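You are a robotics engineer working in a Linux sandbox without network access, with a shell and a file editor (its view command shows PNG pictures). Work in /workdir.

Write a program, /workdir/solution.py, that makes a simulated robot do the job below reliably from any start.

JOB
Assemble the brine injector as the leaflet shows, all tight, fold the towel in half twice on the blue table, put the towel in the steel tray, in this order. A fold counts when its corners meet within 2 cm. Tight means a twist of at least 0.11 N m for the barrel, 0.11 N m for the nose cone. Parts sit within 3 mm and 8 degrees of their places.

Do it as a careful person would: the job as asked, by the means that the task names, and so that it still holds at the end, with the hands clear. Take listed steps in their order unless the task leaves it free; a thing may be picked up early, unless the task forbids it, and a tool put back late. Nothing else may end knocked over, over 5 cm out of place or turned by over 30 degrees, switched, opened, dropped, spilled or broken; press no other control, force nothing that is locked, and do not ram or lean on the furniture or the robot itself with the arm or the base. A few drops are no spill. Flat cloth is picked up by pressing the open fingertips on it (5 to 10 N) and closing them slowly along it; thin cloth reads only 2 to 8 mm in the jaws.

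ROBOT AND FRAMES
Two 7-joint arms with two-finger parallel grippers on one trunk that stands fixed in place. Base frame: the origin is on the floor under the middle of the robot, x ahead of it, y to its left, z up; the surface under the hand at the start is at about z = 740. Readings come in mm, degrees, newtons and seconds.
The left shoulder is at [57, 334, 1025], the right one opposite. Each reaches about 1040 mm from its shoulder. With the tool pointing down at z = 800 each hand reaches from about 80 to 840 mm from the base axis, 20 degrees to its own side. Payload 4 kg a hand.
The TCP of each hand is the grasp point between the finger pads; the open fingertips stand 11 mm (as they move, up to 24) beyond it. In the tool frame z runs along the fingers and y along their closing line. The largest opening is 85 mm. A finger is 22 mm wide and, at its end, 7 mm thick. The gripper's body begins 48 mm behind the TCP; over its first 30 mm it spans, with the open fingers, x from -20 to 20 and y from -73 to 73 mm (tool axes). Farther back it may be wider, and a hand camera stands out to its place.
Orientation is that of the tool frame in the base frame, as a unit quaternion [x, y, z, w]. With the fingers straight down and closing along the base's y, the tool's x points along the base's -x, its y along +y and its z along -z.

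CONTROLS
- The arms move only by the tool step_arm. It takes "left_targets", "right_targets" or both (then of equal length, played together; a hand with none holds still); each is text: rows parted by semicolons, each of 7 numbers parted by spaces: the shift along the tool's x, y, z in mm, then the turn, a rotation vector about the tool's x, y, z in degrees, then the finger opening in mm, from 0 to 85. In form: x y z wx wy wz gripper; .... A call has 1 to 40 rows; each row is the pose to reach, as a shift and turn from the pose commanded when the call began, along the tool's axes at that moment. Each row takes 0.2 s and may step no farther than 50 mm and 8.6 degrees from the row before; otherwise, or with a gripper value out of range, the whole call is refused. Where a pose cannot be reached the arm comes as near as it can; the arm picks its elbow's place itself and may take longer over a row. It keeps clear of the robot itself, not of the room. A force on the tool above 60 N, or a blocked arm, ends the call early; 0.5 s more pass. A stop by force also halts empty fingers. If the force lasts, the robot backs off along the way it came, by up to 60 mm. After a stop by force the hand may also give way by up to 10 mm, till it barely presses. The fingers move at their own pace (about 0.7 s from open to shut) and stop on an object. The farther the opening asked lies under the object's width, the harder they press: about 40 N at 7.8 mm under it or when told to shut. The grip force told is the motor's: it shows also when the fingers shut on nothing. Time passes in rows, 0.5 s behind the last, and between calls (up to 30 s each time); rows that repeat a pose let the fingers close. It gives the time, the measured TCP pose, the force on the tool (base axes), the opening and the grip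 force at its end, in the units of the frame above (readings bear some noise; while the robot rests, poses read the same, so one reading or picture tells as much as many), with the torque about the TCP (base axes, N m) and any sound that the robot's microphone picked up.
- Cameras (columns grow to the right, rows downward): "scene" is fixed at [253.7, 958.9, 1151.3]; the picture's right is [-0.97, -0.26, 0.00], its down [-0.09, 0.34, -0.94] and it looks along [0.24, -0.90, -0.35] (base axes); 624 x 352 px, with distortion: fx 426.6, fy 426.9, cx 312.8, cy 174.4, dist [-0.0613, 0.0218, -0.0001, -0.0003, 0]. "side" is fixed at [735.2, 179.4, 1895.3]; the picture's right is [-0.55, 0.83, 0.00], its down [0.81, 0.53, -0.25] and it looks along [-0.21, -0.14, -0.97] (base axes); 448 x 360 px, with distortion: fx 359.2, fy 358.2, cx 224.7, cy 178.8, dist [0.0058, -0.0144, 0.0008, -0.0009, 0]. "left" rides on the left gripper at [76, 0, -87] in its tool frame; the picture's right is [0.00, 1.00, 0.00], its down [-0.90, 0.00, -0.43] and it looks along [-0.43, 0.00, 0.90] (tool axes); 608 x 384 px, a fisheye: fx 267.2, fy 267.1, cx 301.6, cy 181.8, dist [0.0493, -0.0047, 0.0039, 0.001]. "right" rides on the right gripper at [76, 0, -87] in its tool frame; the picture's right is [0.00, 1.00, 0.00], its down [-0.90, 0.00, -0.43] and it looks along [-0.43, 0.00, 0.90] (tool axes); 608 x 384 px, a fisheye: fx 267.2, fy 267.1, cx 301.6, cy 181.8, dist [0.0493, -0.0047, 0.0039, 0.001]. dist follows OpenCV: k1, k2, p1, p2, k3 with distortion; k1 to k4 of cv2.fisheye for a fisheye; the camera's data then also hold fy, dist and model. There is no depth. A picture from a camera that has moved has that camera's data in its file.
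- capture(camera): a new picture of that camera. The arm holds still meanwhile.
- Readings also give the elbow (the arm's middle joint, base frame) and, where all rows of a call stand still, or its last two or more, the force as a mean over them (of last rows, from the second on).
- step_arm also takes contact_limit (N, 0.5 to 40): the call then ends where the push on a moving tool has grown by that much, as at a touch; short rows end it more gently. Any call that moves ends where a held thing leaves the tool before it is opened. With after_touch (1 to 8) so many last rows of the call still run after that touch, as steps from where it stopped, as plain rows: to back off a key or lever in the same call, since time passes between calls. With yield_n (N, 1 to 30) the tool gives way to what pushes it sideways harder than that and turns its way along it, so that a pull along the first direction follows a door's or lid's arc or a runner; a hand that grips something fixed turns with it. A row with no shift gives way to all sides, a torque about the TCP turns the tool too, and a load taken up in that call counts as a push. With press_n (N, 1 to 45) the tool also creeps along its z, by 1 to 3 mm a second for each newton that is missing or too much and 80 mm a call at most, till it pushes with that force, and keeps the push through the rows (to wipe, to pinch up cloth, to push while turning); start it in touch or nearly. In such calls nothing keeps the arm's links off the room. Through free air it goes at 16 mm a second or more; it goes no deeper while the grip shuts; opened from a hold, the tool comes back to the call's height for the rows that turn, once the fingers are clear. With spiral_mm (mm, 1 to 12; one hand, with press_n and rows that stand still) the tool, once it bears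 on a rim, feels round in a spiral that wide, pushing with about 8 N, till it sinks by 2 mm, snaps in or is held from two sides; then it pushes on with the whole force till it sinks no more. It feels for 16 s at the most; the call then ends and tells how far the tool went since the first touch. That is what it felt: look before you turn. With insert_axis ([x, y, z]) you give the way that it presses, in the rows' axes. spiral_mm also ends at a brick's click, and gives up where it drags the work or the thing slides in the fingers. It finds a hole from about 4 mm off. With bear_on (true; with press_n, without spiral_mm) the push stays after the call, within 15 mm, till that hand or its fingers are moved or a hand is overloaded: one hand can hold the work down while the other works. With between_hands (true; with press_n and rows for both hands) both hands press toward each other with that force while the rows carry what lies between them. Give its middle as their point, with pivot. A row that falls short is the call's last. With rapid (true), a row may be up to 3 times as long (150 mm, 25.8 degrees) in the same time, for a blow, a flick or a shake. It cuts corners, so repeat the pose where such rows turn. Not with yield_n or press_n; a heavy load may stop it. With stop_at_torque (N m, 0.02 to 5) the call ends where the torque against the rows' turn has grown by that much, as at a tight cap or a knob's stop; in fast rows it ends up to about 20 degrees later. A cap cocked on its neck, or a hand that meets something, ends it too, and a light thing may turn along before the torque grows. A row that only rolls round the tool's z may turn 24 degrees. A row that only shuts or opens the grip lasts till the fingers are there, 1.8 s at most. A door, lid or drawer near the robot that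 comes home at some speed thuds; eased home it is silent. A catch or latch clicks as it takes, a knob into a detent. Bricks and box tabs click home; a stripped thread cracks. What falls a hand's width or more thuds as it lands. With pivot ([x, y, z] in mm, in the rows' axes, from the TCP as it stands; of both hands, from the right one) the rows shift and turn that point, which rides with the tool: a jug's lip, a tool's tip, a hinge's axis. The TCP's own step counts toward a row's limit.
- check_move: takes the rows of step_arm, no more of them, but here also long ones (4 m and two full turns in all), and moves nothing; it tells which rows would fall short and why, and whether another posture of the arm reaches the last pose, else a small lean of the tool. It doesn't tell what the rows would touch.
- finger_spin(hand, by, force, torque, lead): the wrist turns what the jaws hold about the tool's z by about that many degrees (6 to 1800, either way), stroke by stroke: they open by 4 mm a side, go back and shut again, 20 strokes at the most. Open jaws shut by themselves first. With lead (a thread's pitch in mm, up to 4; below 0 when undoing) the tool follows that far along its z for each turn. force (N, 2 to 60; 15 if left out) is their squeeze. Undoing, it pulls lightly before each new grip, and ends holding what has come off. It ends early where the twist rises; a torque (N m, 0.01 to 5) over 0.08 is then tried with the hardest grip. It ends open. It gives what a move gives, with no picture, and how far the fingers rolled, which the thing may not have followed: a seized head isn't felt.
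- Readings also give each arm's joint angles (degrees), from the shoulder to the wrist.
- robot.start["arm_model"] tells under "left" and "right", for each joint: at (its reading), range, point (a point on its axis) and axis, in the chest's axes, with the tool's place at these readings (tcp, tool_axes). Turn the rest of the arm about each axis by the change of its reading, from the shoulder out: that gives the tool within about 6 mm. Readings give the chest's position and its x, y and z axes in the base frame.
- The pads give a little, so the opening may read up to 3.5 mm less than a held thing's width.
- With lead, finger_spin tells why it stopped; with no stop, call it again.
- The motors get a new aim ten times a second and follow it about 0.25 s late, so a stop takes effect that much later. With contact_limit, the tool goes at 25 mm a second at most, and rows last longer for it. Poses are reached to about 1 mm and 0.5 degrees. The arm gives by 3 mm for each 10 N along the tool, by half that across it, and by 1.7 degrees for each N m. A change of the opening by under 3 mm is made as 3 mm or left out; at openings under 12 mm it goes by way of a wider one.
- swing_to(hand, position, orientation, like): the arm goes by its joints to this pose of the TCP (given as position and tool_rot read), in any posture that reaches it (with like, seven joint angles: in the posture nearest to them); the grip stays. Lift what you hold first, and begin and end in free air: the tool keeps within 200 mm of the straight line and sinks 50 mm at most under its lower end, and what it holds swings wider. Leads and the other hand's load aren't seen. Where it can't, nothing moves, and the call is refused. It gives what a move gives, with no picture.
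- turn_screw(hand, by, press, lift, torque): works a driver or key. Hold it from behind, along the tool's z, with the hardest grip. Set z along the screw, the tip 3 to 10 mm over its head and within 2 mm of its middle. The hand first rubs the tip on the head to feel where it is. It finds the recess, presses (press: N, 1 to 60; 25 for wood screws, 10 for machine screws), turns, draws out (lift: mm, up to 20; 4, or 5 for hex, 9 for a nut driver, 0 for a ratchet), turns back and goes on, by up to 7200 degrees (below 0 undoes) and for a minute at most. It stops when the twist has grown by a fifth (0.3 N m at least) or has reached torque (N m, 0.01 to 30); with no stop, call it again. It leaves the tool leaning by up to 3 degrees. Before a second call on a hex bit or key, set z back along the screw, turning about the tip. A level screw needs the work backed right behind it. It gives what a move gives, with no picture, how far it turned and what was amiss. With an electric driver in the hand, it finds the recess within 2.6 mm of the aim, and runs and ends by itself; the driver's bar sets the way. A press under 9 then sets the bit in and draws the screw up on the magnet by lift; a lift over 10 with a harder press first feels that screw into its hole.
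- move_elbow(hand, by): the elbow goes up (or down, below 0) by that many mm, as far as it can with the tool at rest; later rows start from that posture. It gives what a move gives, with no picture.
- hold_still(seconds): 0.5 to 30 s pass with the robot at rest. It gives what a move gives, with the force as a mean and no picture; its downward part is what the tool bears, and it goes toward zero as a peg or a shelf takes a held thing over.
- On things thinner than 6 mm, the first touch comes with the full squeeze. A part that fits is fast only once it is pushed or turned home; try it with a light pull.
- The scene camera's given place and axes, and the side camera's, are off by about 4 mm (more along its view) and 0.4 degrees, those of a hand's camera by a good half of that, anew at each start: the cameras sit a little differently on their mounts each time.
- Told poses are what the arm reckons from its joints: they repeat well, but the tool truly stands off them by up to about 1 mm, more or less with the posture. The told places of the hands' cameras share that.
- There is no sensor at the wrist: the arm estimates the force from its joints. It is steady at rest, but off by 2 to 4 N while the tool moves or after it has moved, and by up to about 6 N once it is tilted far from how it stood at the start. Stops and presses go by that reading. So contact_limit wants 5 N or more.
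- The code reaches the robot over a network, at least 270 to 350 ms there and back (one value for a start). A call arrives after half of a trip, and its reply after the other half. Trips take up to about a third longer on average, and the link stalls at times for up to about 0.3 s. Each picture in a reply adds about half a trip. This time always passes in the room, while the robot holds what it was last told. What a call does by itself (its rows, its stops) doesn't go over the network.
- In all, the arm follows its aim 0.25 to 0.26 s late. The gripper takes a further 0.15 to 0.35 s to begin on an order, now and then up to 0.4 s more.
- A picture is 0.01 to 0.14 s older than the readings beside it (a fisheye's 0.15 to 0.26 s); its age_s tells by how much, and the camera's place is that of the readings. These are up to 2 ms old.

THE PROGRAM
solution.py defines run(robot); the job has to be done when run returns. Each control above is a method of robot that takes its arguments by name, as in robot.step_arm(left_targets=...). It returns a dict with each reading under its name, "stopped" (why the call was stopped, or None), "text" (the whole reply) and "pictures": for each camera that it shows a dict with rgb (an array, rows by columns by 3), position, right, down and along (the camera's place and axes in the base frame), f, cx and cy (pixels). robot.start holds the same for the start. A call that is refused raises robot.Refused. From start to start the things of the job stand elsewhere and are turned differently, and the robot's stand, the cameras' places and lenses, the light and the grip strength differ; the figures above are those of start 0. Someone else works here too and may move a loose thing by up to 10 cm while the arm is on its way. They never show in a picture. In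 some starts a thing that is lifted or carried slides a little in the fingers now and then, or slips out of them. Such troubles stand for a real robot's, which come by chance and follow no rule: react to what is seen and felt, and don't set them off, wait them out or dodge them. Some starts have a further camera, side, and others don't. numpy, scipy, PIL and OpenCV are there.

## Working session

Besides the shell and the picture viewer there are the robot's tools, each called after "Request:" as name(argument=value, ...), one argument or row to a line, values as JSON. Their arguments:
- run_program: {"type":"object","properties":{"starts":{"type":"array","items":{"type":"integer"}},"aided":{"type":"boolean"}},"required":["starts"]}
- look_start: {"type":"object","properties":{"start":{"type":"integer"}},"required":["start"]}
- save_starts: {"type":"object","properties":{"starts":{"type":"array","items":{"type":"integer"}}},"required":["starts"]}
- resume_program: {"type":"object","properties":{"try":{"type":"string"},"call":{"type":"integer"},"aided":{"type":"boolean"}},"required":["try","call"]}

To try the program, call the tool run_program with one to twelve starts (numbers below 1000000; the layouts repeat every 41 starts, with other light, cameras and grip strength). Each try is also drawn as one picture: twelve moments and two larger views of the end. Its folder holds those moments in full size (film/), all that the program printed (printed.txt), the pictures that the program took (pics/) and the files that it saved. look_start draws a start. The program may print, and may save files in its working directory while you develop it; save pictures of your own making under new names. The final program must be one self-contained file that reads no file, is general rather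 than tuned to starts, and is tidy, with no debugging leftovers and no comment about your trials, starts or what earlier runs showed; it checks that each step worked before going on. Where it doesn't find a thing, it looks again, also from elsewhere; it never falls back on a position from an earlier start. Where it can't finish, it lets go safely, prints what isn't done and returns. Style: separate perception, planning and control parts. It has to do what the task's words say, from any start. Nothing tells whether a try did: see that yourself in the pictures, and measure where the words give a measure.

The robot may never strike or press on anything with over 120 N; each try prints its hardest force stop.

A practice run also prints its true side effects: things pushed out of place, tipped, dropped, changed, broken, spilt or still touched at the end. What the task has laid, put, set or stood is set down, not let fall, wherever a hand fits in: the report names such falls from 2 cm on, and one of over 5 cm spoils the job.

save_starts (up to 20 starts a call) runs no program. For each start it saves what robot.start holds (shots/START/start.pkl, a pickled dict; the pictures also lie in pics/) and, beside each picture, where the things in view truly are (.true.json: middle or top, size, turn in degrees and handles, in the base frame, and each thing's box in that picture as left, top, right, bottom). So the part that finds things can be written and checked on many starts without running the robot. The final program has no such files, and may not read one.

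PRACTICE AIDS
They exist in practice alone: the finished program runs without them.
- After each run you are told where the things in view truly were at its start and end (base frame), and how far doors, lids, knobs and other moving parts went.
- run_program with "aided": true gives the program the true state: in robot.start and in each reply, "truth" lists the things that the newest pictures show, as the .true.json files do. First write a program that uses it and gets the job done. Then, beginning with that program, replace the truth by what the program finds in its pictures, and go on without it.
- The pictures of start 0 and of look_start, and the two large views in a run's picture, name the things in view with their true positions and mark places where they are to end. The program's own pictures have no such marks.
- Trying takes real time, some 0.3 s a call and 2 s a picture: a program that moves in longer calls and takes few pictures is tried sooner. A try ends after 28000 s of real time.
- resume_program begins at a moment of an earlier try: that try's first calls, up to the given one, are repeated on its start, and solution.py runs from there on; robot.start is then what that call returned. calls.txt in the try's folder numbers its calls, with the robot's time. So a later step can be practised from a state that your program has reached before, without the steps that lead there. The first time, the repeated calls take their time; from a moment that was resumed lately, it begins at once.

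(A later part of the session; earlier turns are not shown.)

```bash
cd /workdir && cat exp/e5.py tools/common.py tools/fake.py tmp/fk2.py tmp/t11.py tools/lv.sh tools/build.sh exp/e4.py
```

```text
BEARER = dict(zip(PARTS, ['stand', 'plunger', 'plunger', 'plunger', 'plunger', 'piston', 'barrel', 'nose cone', 'needle', 'stand']))
def tb(n):
    t = TRUTH[n]; return '%s t%d y%d z%s' % (t['centre'], t['tilt'], t['yaw'], t['foot_top_z'])
def truth_scene(rig):
    T = TRUTH; th = rig.things; t = np.array(T['blue table']['top'])
    th['table top'] = Body(TABLE_TOP, Pose(t)); th['stand'] = Body(STAND, Pose(t + [-50, 245, 0]), colour='white')
    b = T['drying board']; th['board'] = Body(BOARD, on_table(*b['centre'][:2], b['yaw'] + 90))
    th['towel'] = Body(Shape(Box((-130, -130, 0), (130, 130, 70))), on_table(*T['towel']['centre'][:2]))
    for n in PART:
        if n in T: th[n] = true_body(n)
def opening_scene(robot):
    robot = Spy(robot); rig = robot.rig = Rig(robot); L, R = rig.arms
    V = [rig.view(a, robot.start['pictures'][a.name]) for a in rig.arms]
    table, _ = locate_table(V)
    rig.things['lid'] = Body(Shape(Box((0, -600, 0), (340, 500, 265))), table)
    TAG[0] = 'over'
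    for i, (arm, y) in enumerate(((L, 330), (R, -170))):
        poses = [Pose(vec(table.p[0] + dx, table.p[1] + y, 1065), down(yaw, pitch)) for dx in (-30, -80, -130, -200) for yaw in (160, 180, 200) for pitch in (-20, -30)]
        rig.travel_to_best(arm, poses, np.arange(len(poses)) / 12)
        V.append(rig.look(arm))
        arm.mount = camera_mount(V[i::2], arm.width)
        for v in V[i::2]: v.pose = v.pose @ arm.mount
    del rig.things['lid']
    rig.things.update({n: b for n, (b, sc) in find_furniture(V).items()})
    return robot, rig
def close_look(rig, arm, body, avoid=None):
    C = [(yaw, pitch, d) for yaw in range(0, 360, 20) for pitch in (0, -20, 20, -40, -60) for d in (170, 210)]
    poses = [viewpoint(body.middle, d, down(yaw, pitch), 4) for yaw, pitch, d in C]
    pts = body.pose @ body.shape.samples(15); obst = [b for n, b in rig.things.items() if b is not body and n not in ('table', 'table top', 'board')]
    obst = [b for b in obst if norm(b.middle - body.middle) < 120 + b.shape.extent]
    cost = np.array([(d - 170) / 40 + 6 * unseen(pts[::max(1, len(pts) // 12)], P, obst) + (0 if avoid is None else abs(angle_between(P @ CAMERA.p - body.middle, avoid @ CAMERA.p - body.middle) - 45) / 12 + avoid.gap(P)[1] / 60) for P, (yaw, pitch, d) in zip(poses, C)])
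    rig.travel_to_best(arm, poses, cost)
    return rig.look(arm)
def park(rig):
    S = rig.things['stand'].pose
    rig.travel_to_best(rig.right, [Pose(S @ vec(x, -300, 210), down(yaw, -65)) for x in (-60, -120) for yaw in (-75, -90, -105, -120)])
def take(rig, part, station):
    L = rig.left; th = rig.things
    def plan():
        best, c = plan_transfer(holds_of(part), [pick_station(rig.planner, L, part, th[part.name].pose), station()])
        if best is None: raise Trouble('no plan')
        log('plan', part.name, best[0].hold.slant, 'cost %.1f' % c, 'hold', best[0].hold.tool.p, 'open', best[0].opening, best[1].opening, 'place z', best[1].tool.R[:, 2], 'y', best[1].tool.R[:, 1])
        return best
    TAG[0] = part.name + ' look'
    pick, place = plan()
    views = [close_look(rig, L, th[part.name], pick.back)]
    for attempt in range(4):
        if norm(true_body(part.name).middle - th[part.name].middle) > 10:
            log('MOVED'); th[part.name] = true_body(part.name); pick, place = plan(); views = [close_look(rig, L, th[part.name], pick.back)]
        rig.travel(L, pick.back, pick.joints[1])
        if abs(L.opening - pick.opening) > 2: rig.set_opening(L, pick.opening)
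        views.append(rig.look(L))
        if norm(true_body(part.name).middle - th[part.name].middle) > 10: continue
        body, score = recognise(part, views[-2:], th[part.name].middle, th, 12)
        log('seen', body.middle, body.axis, 'score %.2f' % score, 'truth', tb(part.name))
        new = matched(part, pick.part, body.pose); gap = pick.part.gap(new)
        th[part.name] = body
        if gap[0] < 3.5 and gap[1] < 7: pick.part = new; break
        pick, place = plan()
    TAG[0] = part.name + ' pick'
    rig.line(L, pick.back)
    rig.line(L, pick.tool @ Pose(-8 * Z), step=5, rest=0, contact_limit=8)
    rig.feel(L, pick.tool, 1.0)
    rig.line(L, pick.tool)
    rig.set_opening(L, 0)
    L.load = part.at(L.pose.inverse() @ pick.part); del th[part.name]
    rig.line(L, L.pose.shifted(40 * Z), step=8)
    if abs(L.width - pick.hold.width) > 4: raise Trouble('width %.1f' % L.width)
    return place
def helper_in(rig, target):
    L, R = rig.arms
    C = [(yaw, pitch, d) for yaw in range(-150, -29, 15) for pitch in (-85, -72, -60) for d in (235, 275, 320)]
    poses = [viewpoint(target, d, down(yaw, pitch), 15) for yaw, pitch, d in C]
    pts = np.concatenate([L.pose @ L.load.pose @ L.load.shape.samples(15)[::3], target + 4 * Lathe.CIRCLE[::6]])
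    obst = [Body(hand_shape(L.width), L.pose), rig.things['stand'], rig.things['leaflet']]
    own = (L.pose @ CAMERA.p - target) * [1, 1, 0]
    cost = np.array([(d - 235) / 50 + (pitch + 85) / 30 + 6 * unseen(pts, P, obst) + 1.5 * (unit((P.p - target) * [1, 1, 0]) @ unit(own)) ** 2 for P, (yaw, pitch, d) in zip(poses, C)])
    rig.travel_to_best(R, poses, cost, 25)
def carry_in(rig, part, place):
    L, R = rig.arms; th = rig.things; S = th['stand']
    rise = part.entry - part.seat - part.slide
    want = place.part.shifted((rise + 8) * Z)
    rig.travel(L, want.shifted(27 * Z) @ L.load.pose.inverse(), place.joints[2])
    rig.line(L, want @ L.load.pose.inverse(), step=10)
    TAG[0] = part.name + ' align'
    L.bound_for = [(place.tool, place.joints[0]), (place.back, place.joints[1])]
    helper_in(rig, want.p); L.bound_for = []
    for it in range(3):
        views = [rig.look(L), rig.look(R)]
        held, target, sup, _ = line_up(part, part.at(L.pose @ L.load.pose, frame=L.pose), BEARER[part], views, th)
        d = held.pose.inverse() @ (L.pose @ L.load.pose)
        L.load = part.at(L.pose.inverse() @ held.pose)
        top = target.pose @ (vec(part.place, 0, part.entry) if BEARER[part] == 'stand' else target.shape.height * Z)
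        goal = Pose(top + 6 * Z, want.R)
        log('align', 'held', held.middle, held.axis, 'change', d.p, rotvec(d.R), 'top', top, target.axis, 'off', (goal.p - held.pose.p), 'sup', np.round(sup, 2).tolist(), 'truth', tb(part.name))
        off = held.pose.gap(goal)
        rig.line(L, goal @ L.load.pose.inverse(), step=4, rest=2)
        if norm((goal.p - held.pose.p)[:2]) < 0.4 and off[1] < 1: break
    return top
def insert(rig, part, place, top):
    L, R = rig.arms; th = rig.things; S = th['stand']
    def bottom(): return (L.pose @ L.load.pose).p[2] - TABLE_Z
    def to(z, **kw):
        r = rig.feel(L, L.pose.shifted((z - bottom()) * Z), **kw); log('   bottom at %.1f' % bottom()); return r
    TAG[0] = part.name + ' insert'
    stop = to(part.entry - 5, step=1.0)
    if stop: rig.look(R); rig.look(L)
    if not stop and bottom() > part.seat + part.slide + 12: stop = to(part.seat + part.slide + 8, step=4, limit=7)
    if not stop: stop = to(part.seat + part.slide - (0 if part.slide > 10 else 6 + part.slide), step=1.0)
    if part.joint == 'push' or (stop and bottom() > part.seat + part.slide + 12):
        for lim in (10, 10, 10) if part.joint == 'push' else (6,):
            to(bottom() - 14, step=0.6, limit=lim); rig.call('hold_still', seconds=0.5)
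    rig.look(R); log('in', tb(part.name))
    if L.force[2] > 8: rig.shift(L, 0.25 * (L.force[2] - 3) * Z, step=2)
    rig.set_opening(L, place.opening, 4)
    rig.line(L, L.pose @ Pose(-place.hold.backoff * Z), step=10)
    L.load = None
    TAG[0] = part.name + ' done'
    rig.look(R); rig.look(L); log('DONE', part.name, tb(part.name))
    th[part.name] = true_body(part.name)
def screw(rig, part):
    L, R = rig.arms; th = rig.things
    park(rig)
    holds = [h for h in holds_of(part) if h.slant[1] == 0 and abs(h.tool.p[0]) < 1]
    pose = Pose(th[part.name].middle - part.shape.middle)
    (a,), c = plan_transfer(holds, [Station(rig.planner, L, part, likenesses(part, pose, False), 10)])
    log('screw hold', a.hold.tool.p, a.opening)
    rig.travel(L, a.back, a.joints[1]); rig.set_opening(L, a.opening)
    rig.line(L, a.tool, step=4, contact_limit=6)
    TAG[0] = part.name + ' screw'
    for i in range(5):
        rig.call('finger_spin', hand='left', by=720, force=15, torque=0.16, lead=2); log('SPIN', rig.reply['text'][-50:], L.joints)
        rig.look(R); log(tb(part.name))
        if 'twist' in rig.reply['text'] and i > 0: break
    rig.line(L, L.pose.shifted(45 * Z), step=10)
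    rig.look(R); log('SCREWED', part.name, tb(part.name)); th[part.name] = true_body(part.name)
def run(robot):
    robot, rig = opening_scene(robot); L, R = rig.arms; th = rig.things
    try:
        for n in PART:
            if n in TRUTH: th[n] = true_body(n)
        th['towel'] = Body(Shape(Box((-130, -130, 0), (130, 130, 70))), on_table(*TRUTH['towel']['centre'][:2]))
        park(rig); TAG[0] = 'stand'; V = []
        for yaw in (230, 130):
            rig.travel_to_best(L, [viewpoint(th['stand'].pose @ vec(-10, 0, 35), d, down(yaw + dy, pitch)) for d in (215, 240) for dy in (-15, 0, 15) for pitch in (0, -15, 15)]); V.append(rig.look(L))
        th['stand'], sup = refine(th['stand'], V, (5, 5, 1.5, 0, 0, 2), [th[n] for n in PART if n in th], (5, 3, 2, 1.5)); log('stand', th['stand'].pose.p, bearing(th['stand'].pose.R[:, 0]), sup)
        for n in PART:
            if n in TRUTH: th[n] = true_body(n)
        spots = [vec(x, y, 770) for x in range(400, 620, 20) for y in range(100, 560, 20)]
        spot = max(spots, key=lambda p: min(b.distance(p[None])[0] for n, b in th.items() if n not in ('table', 'table top')))
        rig.travel_to_best(L, [Pose(spot + 30 * Z, down(yaw)) for yaw in range(0, 360, 30)])
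        for w in (40, 14):
            rig.set_opening(L, w); rig.line(L, Pose(spot * [1, 1, 0] + (745 + fingertip(w)) * Z, L.pose.R), step=8)
            rig.feel(L, L.pose.shifted(-12 * Z), 0.4); rig.call('hold_still', seconds=0.5); log('TOUCH', w, L.width, 'tip z', L.pose.p[2] - fingertip(L.width), L.force)
            rig.shift(L, 30 * Z, step=10)
        for part in PARTS:
            log('=====', part.name)
            place = take(rig, part, lambda: seat_station(rig.planner, L, part))
            top = carry_in(rig, part, place)
            insert(rig, part, place, top)
            if part.joint == 'screw': screw(rig, part)
            park(rig)
    except Exception:
        log('FAIL', traceback.format_exc())
import sys,glob,pickle,json,os,time
sys.path.insert(0,'/workdir/src'); sys.path.insert(0,'/workdir/tools')
for _f in sorted(glob.glob('/workdir/src/*.py')): exec(compile(open(_f).read(),_f,'exec'))
from mont import mont
from truth import truth,starts
np.set_printoptions(precision=2,suppress=True,linewidth=170)
I=Pose(np.zeros(3))
def tool(v,n): return Pose(v.state[n+'_position'],Rotation.from_quat(v.state[n+'_tool_rot']).as_matrix())
def loadv(f,mount=None):
    d=pickle.load(open(f,'rb')); cam=os.path.basename(f).split('_')[1]
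    v=View(d['pic'],d.get('table',{}).get(cam)); v.state=d['state']; v.data=d; v.file=f; v.cam=cam; v.told=v.pose
    v.truth={{'steel tray':'tray'}.get(t['name'],t['name']):t for t in d.get('truth') or []}
    if mount is None and 'mounts' in d: mount=Pose(*d['mounts'][cam])
    if mount is not None: v.pose=v.pose@mount
    v.hiding=[Body(hand_shape(v.state[n+'_gripper_width']),tool(v,n)) for n in('left','right')]
    return v
def files(run,s,tag='*',cam='*'): return sorted(glob.glob('/workdir/runs/%03d_start%d/v*_%s_%s.pkl'%(run,s,cam,tag.replace(' ','-'))))
def runstarts(run): return sorted(int(d.split('start')[1]) for d in glob.glob('/workdir/runs/%03d_start*'%run))
def start_views(s,run=None):
    st=pickle.load(open(f'/workdir/shots/{s}/start.pkl' if run is None else '/workdir/runs/%03d_start%d/start.pkl'%(run,s),'rb'))
    class Rb: start=st
    rig=Rig(Rb)
    return rig,[rig.view(a,st['pictures'][a.name]) for a in rig.arms]
def rectify(v,origin,ax,ay,w,h,s):
    gx,gy=np.meshgrid(np.arange(int(w*s))/s,np.arange(int(h*s))/s)
    P=origin+gx[...,None]*ax+gy[...,None]*ay
    uv=v.project(P).astype(np.float32)
    return cv2.remap(v.rgb,uv[...,0],uv[...,1],cv2.INTER_LANCZOS4)
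def save(f,rgb): cv2.imwrite(f,np.ascontiguousarray(rgb[:,:,::-1]))
def grid(im,s,x0,y0,step=20):
    im=np.ascontiguousarray(im)
    for x in range(int(np.ceil(x0/step))*step,int(x0+im.shape[1]/s),step):
        cv2.line(im,(int((x-x0)*s),0),(int((x-x0)*s),im.shape[0]),(0,255,0),1); cv2.putText(im,str(x),(int((x-x0)*s)+2,10),0,0.4,(255,255,0))
    for y in range(int(np.ceil(y0/step))*step,int(y0+im.shape[0]/s),step):
        cv2.line(im,(0,int((y-y0)*s)),(im.shape[1],int((y-y0)*s)),(0,255,0),1); cv2.putText(im,str(y),(2,int((y-y0)*s)-2),0,0.4,(255,255,0))
    return im
def gam(im,g=0.6): return (255*(im/255.)**g).astype(np.uint8)
def label(im,t,y=12):
    im=np.ascontiguousarray(im); cv2.putText(im,str(t),(2,y),0,0.45,(0,0,0),3); cv2.putText(im,str(t),(2,y),0,0.45,(0,255,255),1); return im
def crop(v,p,half,size,g=0.75):
    """BGR crop round a 3D point, half = mm"""
    c=v.project(p); h=half*v.focal[0]/norm(p-v.pose.p)
    gx,gy=np.meshgrid(*[np.linspace(-h,h,size)]*2)
    return np.ascontiguousarray(gam(cv2.remap(v.rgb,np.float32(gx+c[0]),np.float32(gy+c[1]),cv2.INTER_CUBIC),g)[:,:,::-1])
def draw(v,bodies,p,half,size,g=0.75):
    im=crop(v,p,half,size,g); c=v.project(p); h=half*v.focal[0]/norm(p-v.pose.p)
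    for b in bodies:
        pts,_,_=outline(b.shape,b.pose,v.pose.p,(),half/25)
        for q in (v.project(pts)-c+h)*(size-1)/(2*h):
            x,y=q.round().astype(int)
            if 0<=x<size and 0<=y<size: im[y:y+2,x:x+2]=(0,255,0)
    return im
def overlay(s,scale=4,pad=14,size=None):
    pts=s.project(s.body.pose@s.local)
    if len(pts)==0: return np.zeros((50,50,3),np.uint8)
    lo=np.maximum(pts.min(0)-pad,0).astype(int); hi=(pts.max(0)+pad).astype(int)
    crop=gam(s.view.rgb,0.75)[lo[1]:hi[1],lo[0]:hi[0],::-1]
    if size: scale=size/max(crop.shape[:2])
    im=cv2.resize(crop,None,fx=scale,fy=scale,interpolation=cv2.INTER_CUBIC)
    for p,e,t in zip(pts,s.edges,s.trust):
        q=((p-lo+0.5)*scale-0.5).round().astype(int); cv2.circle(im,tuple(map(int,q)),1,(0,0,255),-1)
        if t>0.3: q=((e-lo+0.5)*scale-0.5).round().astype(int); cv2.circle(im,tuple(map(int,q)),1,(0,255,0),-1)
    return im
def tune(build,d,free,reach=(4,3,2,1.5,1.5),verbose=True):
    """build(d) -> list of lists of sightings. Coordinate search on dims."""
    d=np.array(d,float)
    def cost(dd,r):
        num=den=0
        for S in build(dd):
            fit(S,(r,r))
            for s in S:
                e=s.linearise()[0]; num+=(s.trust*np.exp(-0.5*(e/(0.45*r))**2)).sum(); den+=len(e)
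        return -num/den
    for r in reach:
        h=0.17*r
        for i in free:
            e=np.zeros(len(d)); e[i]=h
            a,b,c=cost(d-e,r),cost(d,r),cost(d+e,r)
            cur=a-2*b+c
            st=np.clip(0.5*(a-c)/cur,-1.5,1.5) if cur>1e-5 else (np.sign(a-c) if abs(a-c)>1e-3 else 0)
            d=d+st*e
        if verbose: print(r,d,round(cost(d,r),3),flush=True)
    return d
def true_body(t):
    shape=PART[t['name']].shape
    R=turn(Z,t['yaw']+(90 if t['name'] in('plunger','winged cap') else 0))@turn(Y,t['tilt'])
    p=resting(PART[t['name']],t['centre'],R,max(740,t['foot_top_z'][0])); q=Pose(np.array(t['centre'])-R@shape.middle,R)
    return PART[t['name']].at(p if abs(p.p[2]-q.p[2])<1.1 else q)
PART={p.name:p for p in PARTS}
def true_scene(s):
    T=truth(s); t=np.array(T['blue table']['top']); th={'table':TABLE}
    th['table top']=Body(TABLE_TOP,Pose(t)); th['stand']=Body(STAND,Pose(t+[-50,245,0]))
    if 'drying board' in T: b=T['drying board']; th['board']=Body(BOARD,on_table(*b['centre'][:2],b['yaw']+90))
    if 'tray' in T: b=T['tray']; th['tray']=Body(TRAY,on_table(*b['top'][:2],b['yaw']))
    if 'leaflet' in T:
        l=T['leaflet']; R=turn(Z,wrap(l['yaw']+90,180)); th['leaflet']=Body(LEAFLET,Pose(vec(*l['centre'][:2],740)-R@vec(96,0,0),R@LEAFLET_LEAN))
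    for n in PART:
        if n in T: th[n]=true_body(T[n])
    return th
def show_outline(o,c,half=200,size=390,truth=None):
    s=size/(2*half); im=np.ascontiguousarray(gam(rectify(o.view,vec(c[0]+half,c[1]+half,742),-Y,-X,2*half,2*half,s),0.8)[:size,:size,::-1])
    q=lambda p:(int((c[1]+half-p[1])*s),int((c[0]+half-p[0])*s))
    for i in range(0,len(o.points),2): cv2.circle(im,q(o.points[i]),1,(0,255,0) if o.hem[i] else (255,0,0) if o.free[i] else (0,0,0),-1)
    for k in o.bends:
        cv2.circle(im,q(k.point),5,(0,255,255) if k in o.corners else (128,128,128),1); cv2.putText(im,'%.2f'%k.score,(min(max(q(k.point)[0]-15,0),size-30),q(k.point)[1]+16),0,0.4,(0,255,255))
    for h in o.hems() if len(o.points) else []:
        if h.length>80:
            P=o.points[h.indices]+7*o.normals[h.indices]; cv2.polylines(im,[np.int32([q(p) for p in P])],False,(255,0,255),1); cv2.putText(im,'%d'%h.length,q(P[len(P)//2]),0,0.45,(255,0,255),1)
    for k in truth or []: cv2.drawMarker(im,q(k),(0,0,0),0,8); cv2.putText(im,'%d'%(k[2]-740),(q(k)[0]+4,q(k)[1]-3),0,0.4,(0,0,0))
    return im
def sheet(ims,cols,f='tmp/a.png'):
    ims=list(ims); ims+=[np.zeros_like(ims[0])]*(-len(ims)%cols); cv2.imwrite('/workdir/'+f,np.vstack([np.hstack(ims[i:i+cols]) for i in range(0,len(ims),cols)]))
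"""Kinematic stand-in for the robot: catches coding errors before a real try."""
import sys,pickle,json,glob,os,copy,time
import numpy as np
from scipy.spatial.transform import Rotation
sys.path.insert(0,'/workdir/tools')
from truth import truth
class Refused(Exception): pass
class Fake:
    Refused=Refused
    def __init__(self,s,G):
        self.G=G; self.start=pickle.load(open(f'/workdir/shots/{s}/start.pkl','rb')); self.start['truth']=list(truth(s).values())
        self.r={k:v for k,v in self.start.items() if k not in('pictures','truth')}; self.r['stopped']=None; self.r['text']=''
        self.K={n:G['Kinematics'](self.start,n) for n in('left','right')}
    def pose(self,n): return self.G['Pose'](self.r[n+'_position'],Rotation.from_quat(self.r[n+'_tool_rot']).as_matrix())
    def swing_to(self,hand,position,orientation,like):
        self.r=dict(self.r); self.r['t']+=1.3+np.abs(np.array(like)-self.r[hand+'_joint angles']).max()/20
        self.r[hand+'_position']=position; self.r[hand+'_tool_rot']=orientation; self.r[hand+'_joint angles']=like; return self.r
    def step_arm(self,**kw):
        self.r=dict(self.r)
        for n in('left','right'):
            if n+'_targets' in kw:
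                rows=np.array([[float(x) for x in r.split()] for r in kw[n+'_targets'].split(';')]); assert len(rows)<=40
                P=self.pose(n)@self.G['Pose'](rows[-1,:3],self.G['from_rotvec'](rows[-1,3:6]))
                self.r[n+'_position']=P.p.tolist(); self.r[n+'_tool_rot']=Rotation.from_matrix(P.R).as_quat().tolist(); self.r[n+'_gripper_width']=max(rows[-1,6],2.5)
                q,c=self.K[n].postures([P]); c=c[0]+np.abs(q[0]-self.r[n+'_joint angles']).max(-1)/3
                if np.isinf(c.min()): print('FAKE: out of reach',n,P.p)
                else: self.r[n+'_joint angles']=q[0,c.argmin()].tolist()
        self.r['t']+=0.8+0.2*len(rows); return self.r
    def check_move(self,**kw): return {'text':'every row is in reach','stopped':None}
    def hold_still(self,**kw): return self.r
    def finger_spin(self,**kw): return self.r
    def capture(self,camera): return {'pictures':{camera:self.start['pictures'][camera]},'stopped':None,'text':''}
if __name__=='__main__':
    os.makedirs('/workdir/tmp/fake',exist_ok=True); os.chdir('/workdir/tmp/fake')
    for s in sys.argv[1:]:
        for f in glob.glob('*.pkl'): os.remove(f)
        G={}; exec(compile(open('/workdir/solution.py').read(),'solution.py','exec'),G); t=time.time()
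        F=Fake(int(s),G); G['run'](F); print(s,'sim %.0f cpu %.1f'%(F.r['t'],time.time()-t),[l.strip() for l in open('log.txt') if 'FAIL' in l])
_O=Outline
class Outline:
    STEP=1.5; N=[0]
    def __init__(self,view,things,centre):
        self.N[0]+=1; self.area=3e4; self.corners=[]
        h=vec(150,150) if self.N[0]<4 else vec(75,150)
        c=PLACE[0]+(0 if self.N[0]<4 else -75*X); rect=c+np.array([[-1,-1,0],[1,-1,0],[1,1,0],[-1,1,0]])*vec(*h,0); self.points=rect
        if self.N[0]>1:
            self.corners=[Corner(rect[i], np.array([unit(rect[(i + 1) % 4] - rect[i]), unit(rect[i - 1] - rect[i])]), i, 1) for i in range(4)]
            TRUTH['towel']['own_corners']=rect.tolist()
        if self.N[0]>2: self.area=9e4
    def hem_from(self,c,way): return np.arange(200), self.corners[(c.index+way)%4]
_op=opening_scene
def opening_scene(robot):
    robot = Spy(robot); rig = robot.rig = Rig(robot); T=TRUTH; th=rig.things; t = np.array(T['blue table']['top'])
    th['table top'] = Body(TABLE_TOP, Pose(t)); th['stand'] = Body(STAND, Pose(t + [-50, 245, 0]), colour='white')
    th['tray']=Body(TRAY,on_table(*T['tray'].get('top',T['tray'].get('centre'))[:2],T['tray']['yaw']))
    l=T.get('leaflet',{'yaw':-90,'centre':t+[150,80,0]}); R=turn(Z,wrap(l['yaw']+90,180)); th['leaflet']=Body(LEAFLET,Pose(vec(*l['centre'][:2],740)-R@vec(96,0,0),R@LEAFLET_LEAN))
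    rig.things['injector'] = Body(Shape(Lathe((22, 70), (22, 240)), Box((-8, -40, 70), (8, 40, 85)), Lathe((8, 12), (8, 52), at=(-52, 0))), rig.things['stand'].pose)
    return robot,rig
import sys; sys.path.insert(0,'tools')
from common import *
SH={'table top':TABLE_TOP,'board':BOARD,'tray':TRAY,'leaflet':LEAFLET,'stand':STAND}
def things_of(v): return {'table':TABLE,**{n:Body(SH[n],Pose(*p)) for n,p in v.data['things'].items() if n in SH}}
if __name__=='__main__':
    run=int(sys.argv[1]); ims=[]
    for s in map(int,sys.argv[3:]):
        for f in files(run,s,sys.argv[2]):
            v=loadv(f); c=np.array(v.truth['towel']['centre']); o=Outline(v,things_of(v),c)
            ims.append(label(show_outline(o,c,220,312,truth=v.truth['towel']['own_corners']),'%d %s'%(s,f.split('_')[-1][:-4])))
    sheet(ims,5)
#!/bin/bash
# lv.sh run start [from-regex] [to-regex]: compact log
f=$(printf 'runs/%03d_start%d/log.txt' $1 $2)
sed -n "/${3:-.}/,/${4:-ZZZZ}/p" /workdir/$f | sed -E "s/(left|right) joints allow a turn about the tool's z of: \[[^]]*\]//g; s/: the force on the tool changed by as much as was asked; the commanded pose now lies on the row's line, as far along as the tool got/ TOUCH/; s/step_arm //; s/\{'contact_limit': ([0-9.]+)\}/cl\1/; s/ +/ /g"
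#!/bin/sh
cd /workdir
if [ -n "$1" ]; then cat src/*.py exp/dbg.py "$@" > solution.py; else cat src/*.py > solution.py; fi
python -m py_compile solution.py && wc -l solution.py
def run(robot):
    robot = Spy(robot); rig = robot.rig = Rig(robot); L, R = rig.arms
    V = [rig.view(a, robot.start['pictures'][a.name]) for a in rig.arms]
    table, _ = locate_table(V)
    rig.things['lid'] = Body(Shape(Box((0, -600, 0), (340, 500, 265))), table)
    TAG[0] = 'over'
    for arm, y in ((L, 330), (R, -170)):
        poses = [Pose(vec(table.p[0] + dx, table.p[1] + y, 1065), down(yaw, pitch)) for dx in (-30, -80, -130, -200) for yaw in (160, 180, 200) for pitch in (-20, -30)]
        try:
            rig.travel(arm, *rig.planner.best_of(arm, poses, np.arange(len(poses)) / 12))
        except Exception as e: log('FAIL', repr(e))
        V.append(rig.look(arm))
    del rig.things['lid']
    tray, _ = locate_slab(V, 'white', (-127, -107), (127, 107), 20, np.arange(-90, 90, 6))
    for v in V: v.hiding.append(Body(Shape(Box((-120, -100, 0), (120, 100, 20))), tray)); del v.open_to_view
    leaf, sc = locate_leaflet(V); log('leaf', leaf.p, bearing(leaf.R[:, 0]), sc)
    rig.things['leaflet'] = Body(Shape(Box((0, -215, -15), (300, 215, 8))), leaf @ Pose(np.zeros(3), LEAFLET_LEAN))
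    S = np.array(TRUTH['blue table']['top']) + [-50, 245, 0]
    rig.things['stand'] = Body(STAND, Pose(S))
    def go(arm, poses, costs=0.0):
        best = rig.planner.best_of(arm, poses, costs)
        if best is None: log('FAIL no pose', TAG[0]); return False
        try: rig.travel(arm, *best); return True
        except Trouble as e: log('FAIL', TAG[0], e); return False
    rig.things['tall'] = Body(Shape(Box((-340, 50, 0), (200, 615, 135))), table)
    TAG[0] = 'park'; go(R, [Pose(vec(x, -400, 1000), down(yaw)) for x in (400, 500) for yaw in (150, 180, 210)])
    for x in (20, -130, -270):
        TAG[0] = 'survey'
        C = [(yaw, pitch, d) for yaw in (165, 180, 195) for pitch in (0, -10, -20, -30, -40) for d in (300, 340, 380)]
        if go(L, [viewpoint(table @ vec(x, 360, 0), d, down(yaw, pitch), 14) for yaw, pitch, d in C], np.array([abs(p + 10) / 20 + (d - 300) / 60 for _, p, d in C])): rig.look(L)
    del rig.things['tall']
    for n in SHAPES:
        if n in TRUTH: rig.things[n] = true_body(n)
    TAG[0] = 'stand'
    for yaw in (250, 160, 70):
        if go(L, [viewpoint(S + [-10, 0, 35], d, down(yaw + dy, pitch)) for d in (215, 240) for dy in (-15, 0, 15) for pitch in (0, -15, 15)]): rig.look(L)
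    for n in SHAPES:
        if n not in rig.things: continue
        TAG[0] = n; b = rig.things[n]
        C = [(yaw, pitch, d) for yaw in range(0, 360, 20) for pitch in (0, -20, 20, -40, 40) for d in (165, 200)]
        if go(L, [viewpoint(b.middle, d, down(yaw, pitch), 2) for yaw, pitch, d in C], np.array([abs(p) / 25 + (d - 165) / 40 for _, p, d in C])):
            rig.look(L)
            P = L.pose
            if go(L, [P.shifted(P.R @ vec(dx, dy, -dz)) for dy in (-75, 75) for dx, dz in ((-45, 0), (-45, 30), (-45, 60))]): rig.look(L)
    TAG[0] = 'helper'
    go(L, [Pose(vec(450, 500, 1000), down(yaw)) for yaw in range(0, 360, 30)])
    for yaw in (-90, -120):
        if go(R, [viewpoint(S + [0, 0, 110], d, down(yaw + dy, pitch), 18) for d in (210, 240) for dy in (-10, 0, 10) for pitch in (-55, -65, -75)]): rig.look(R)
    log('done')
```

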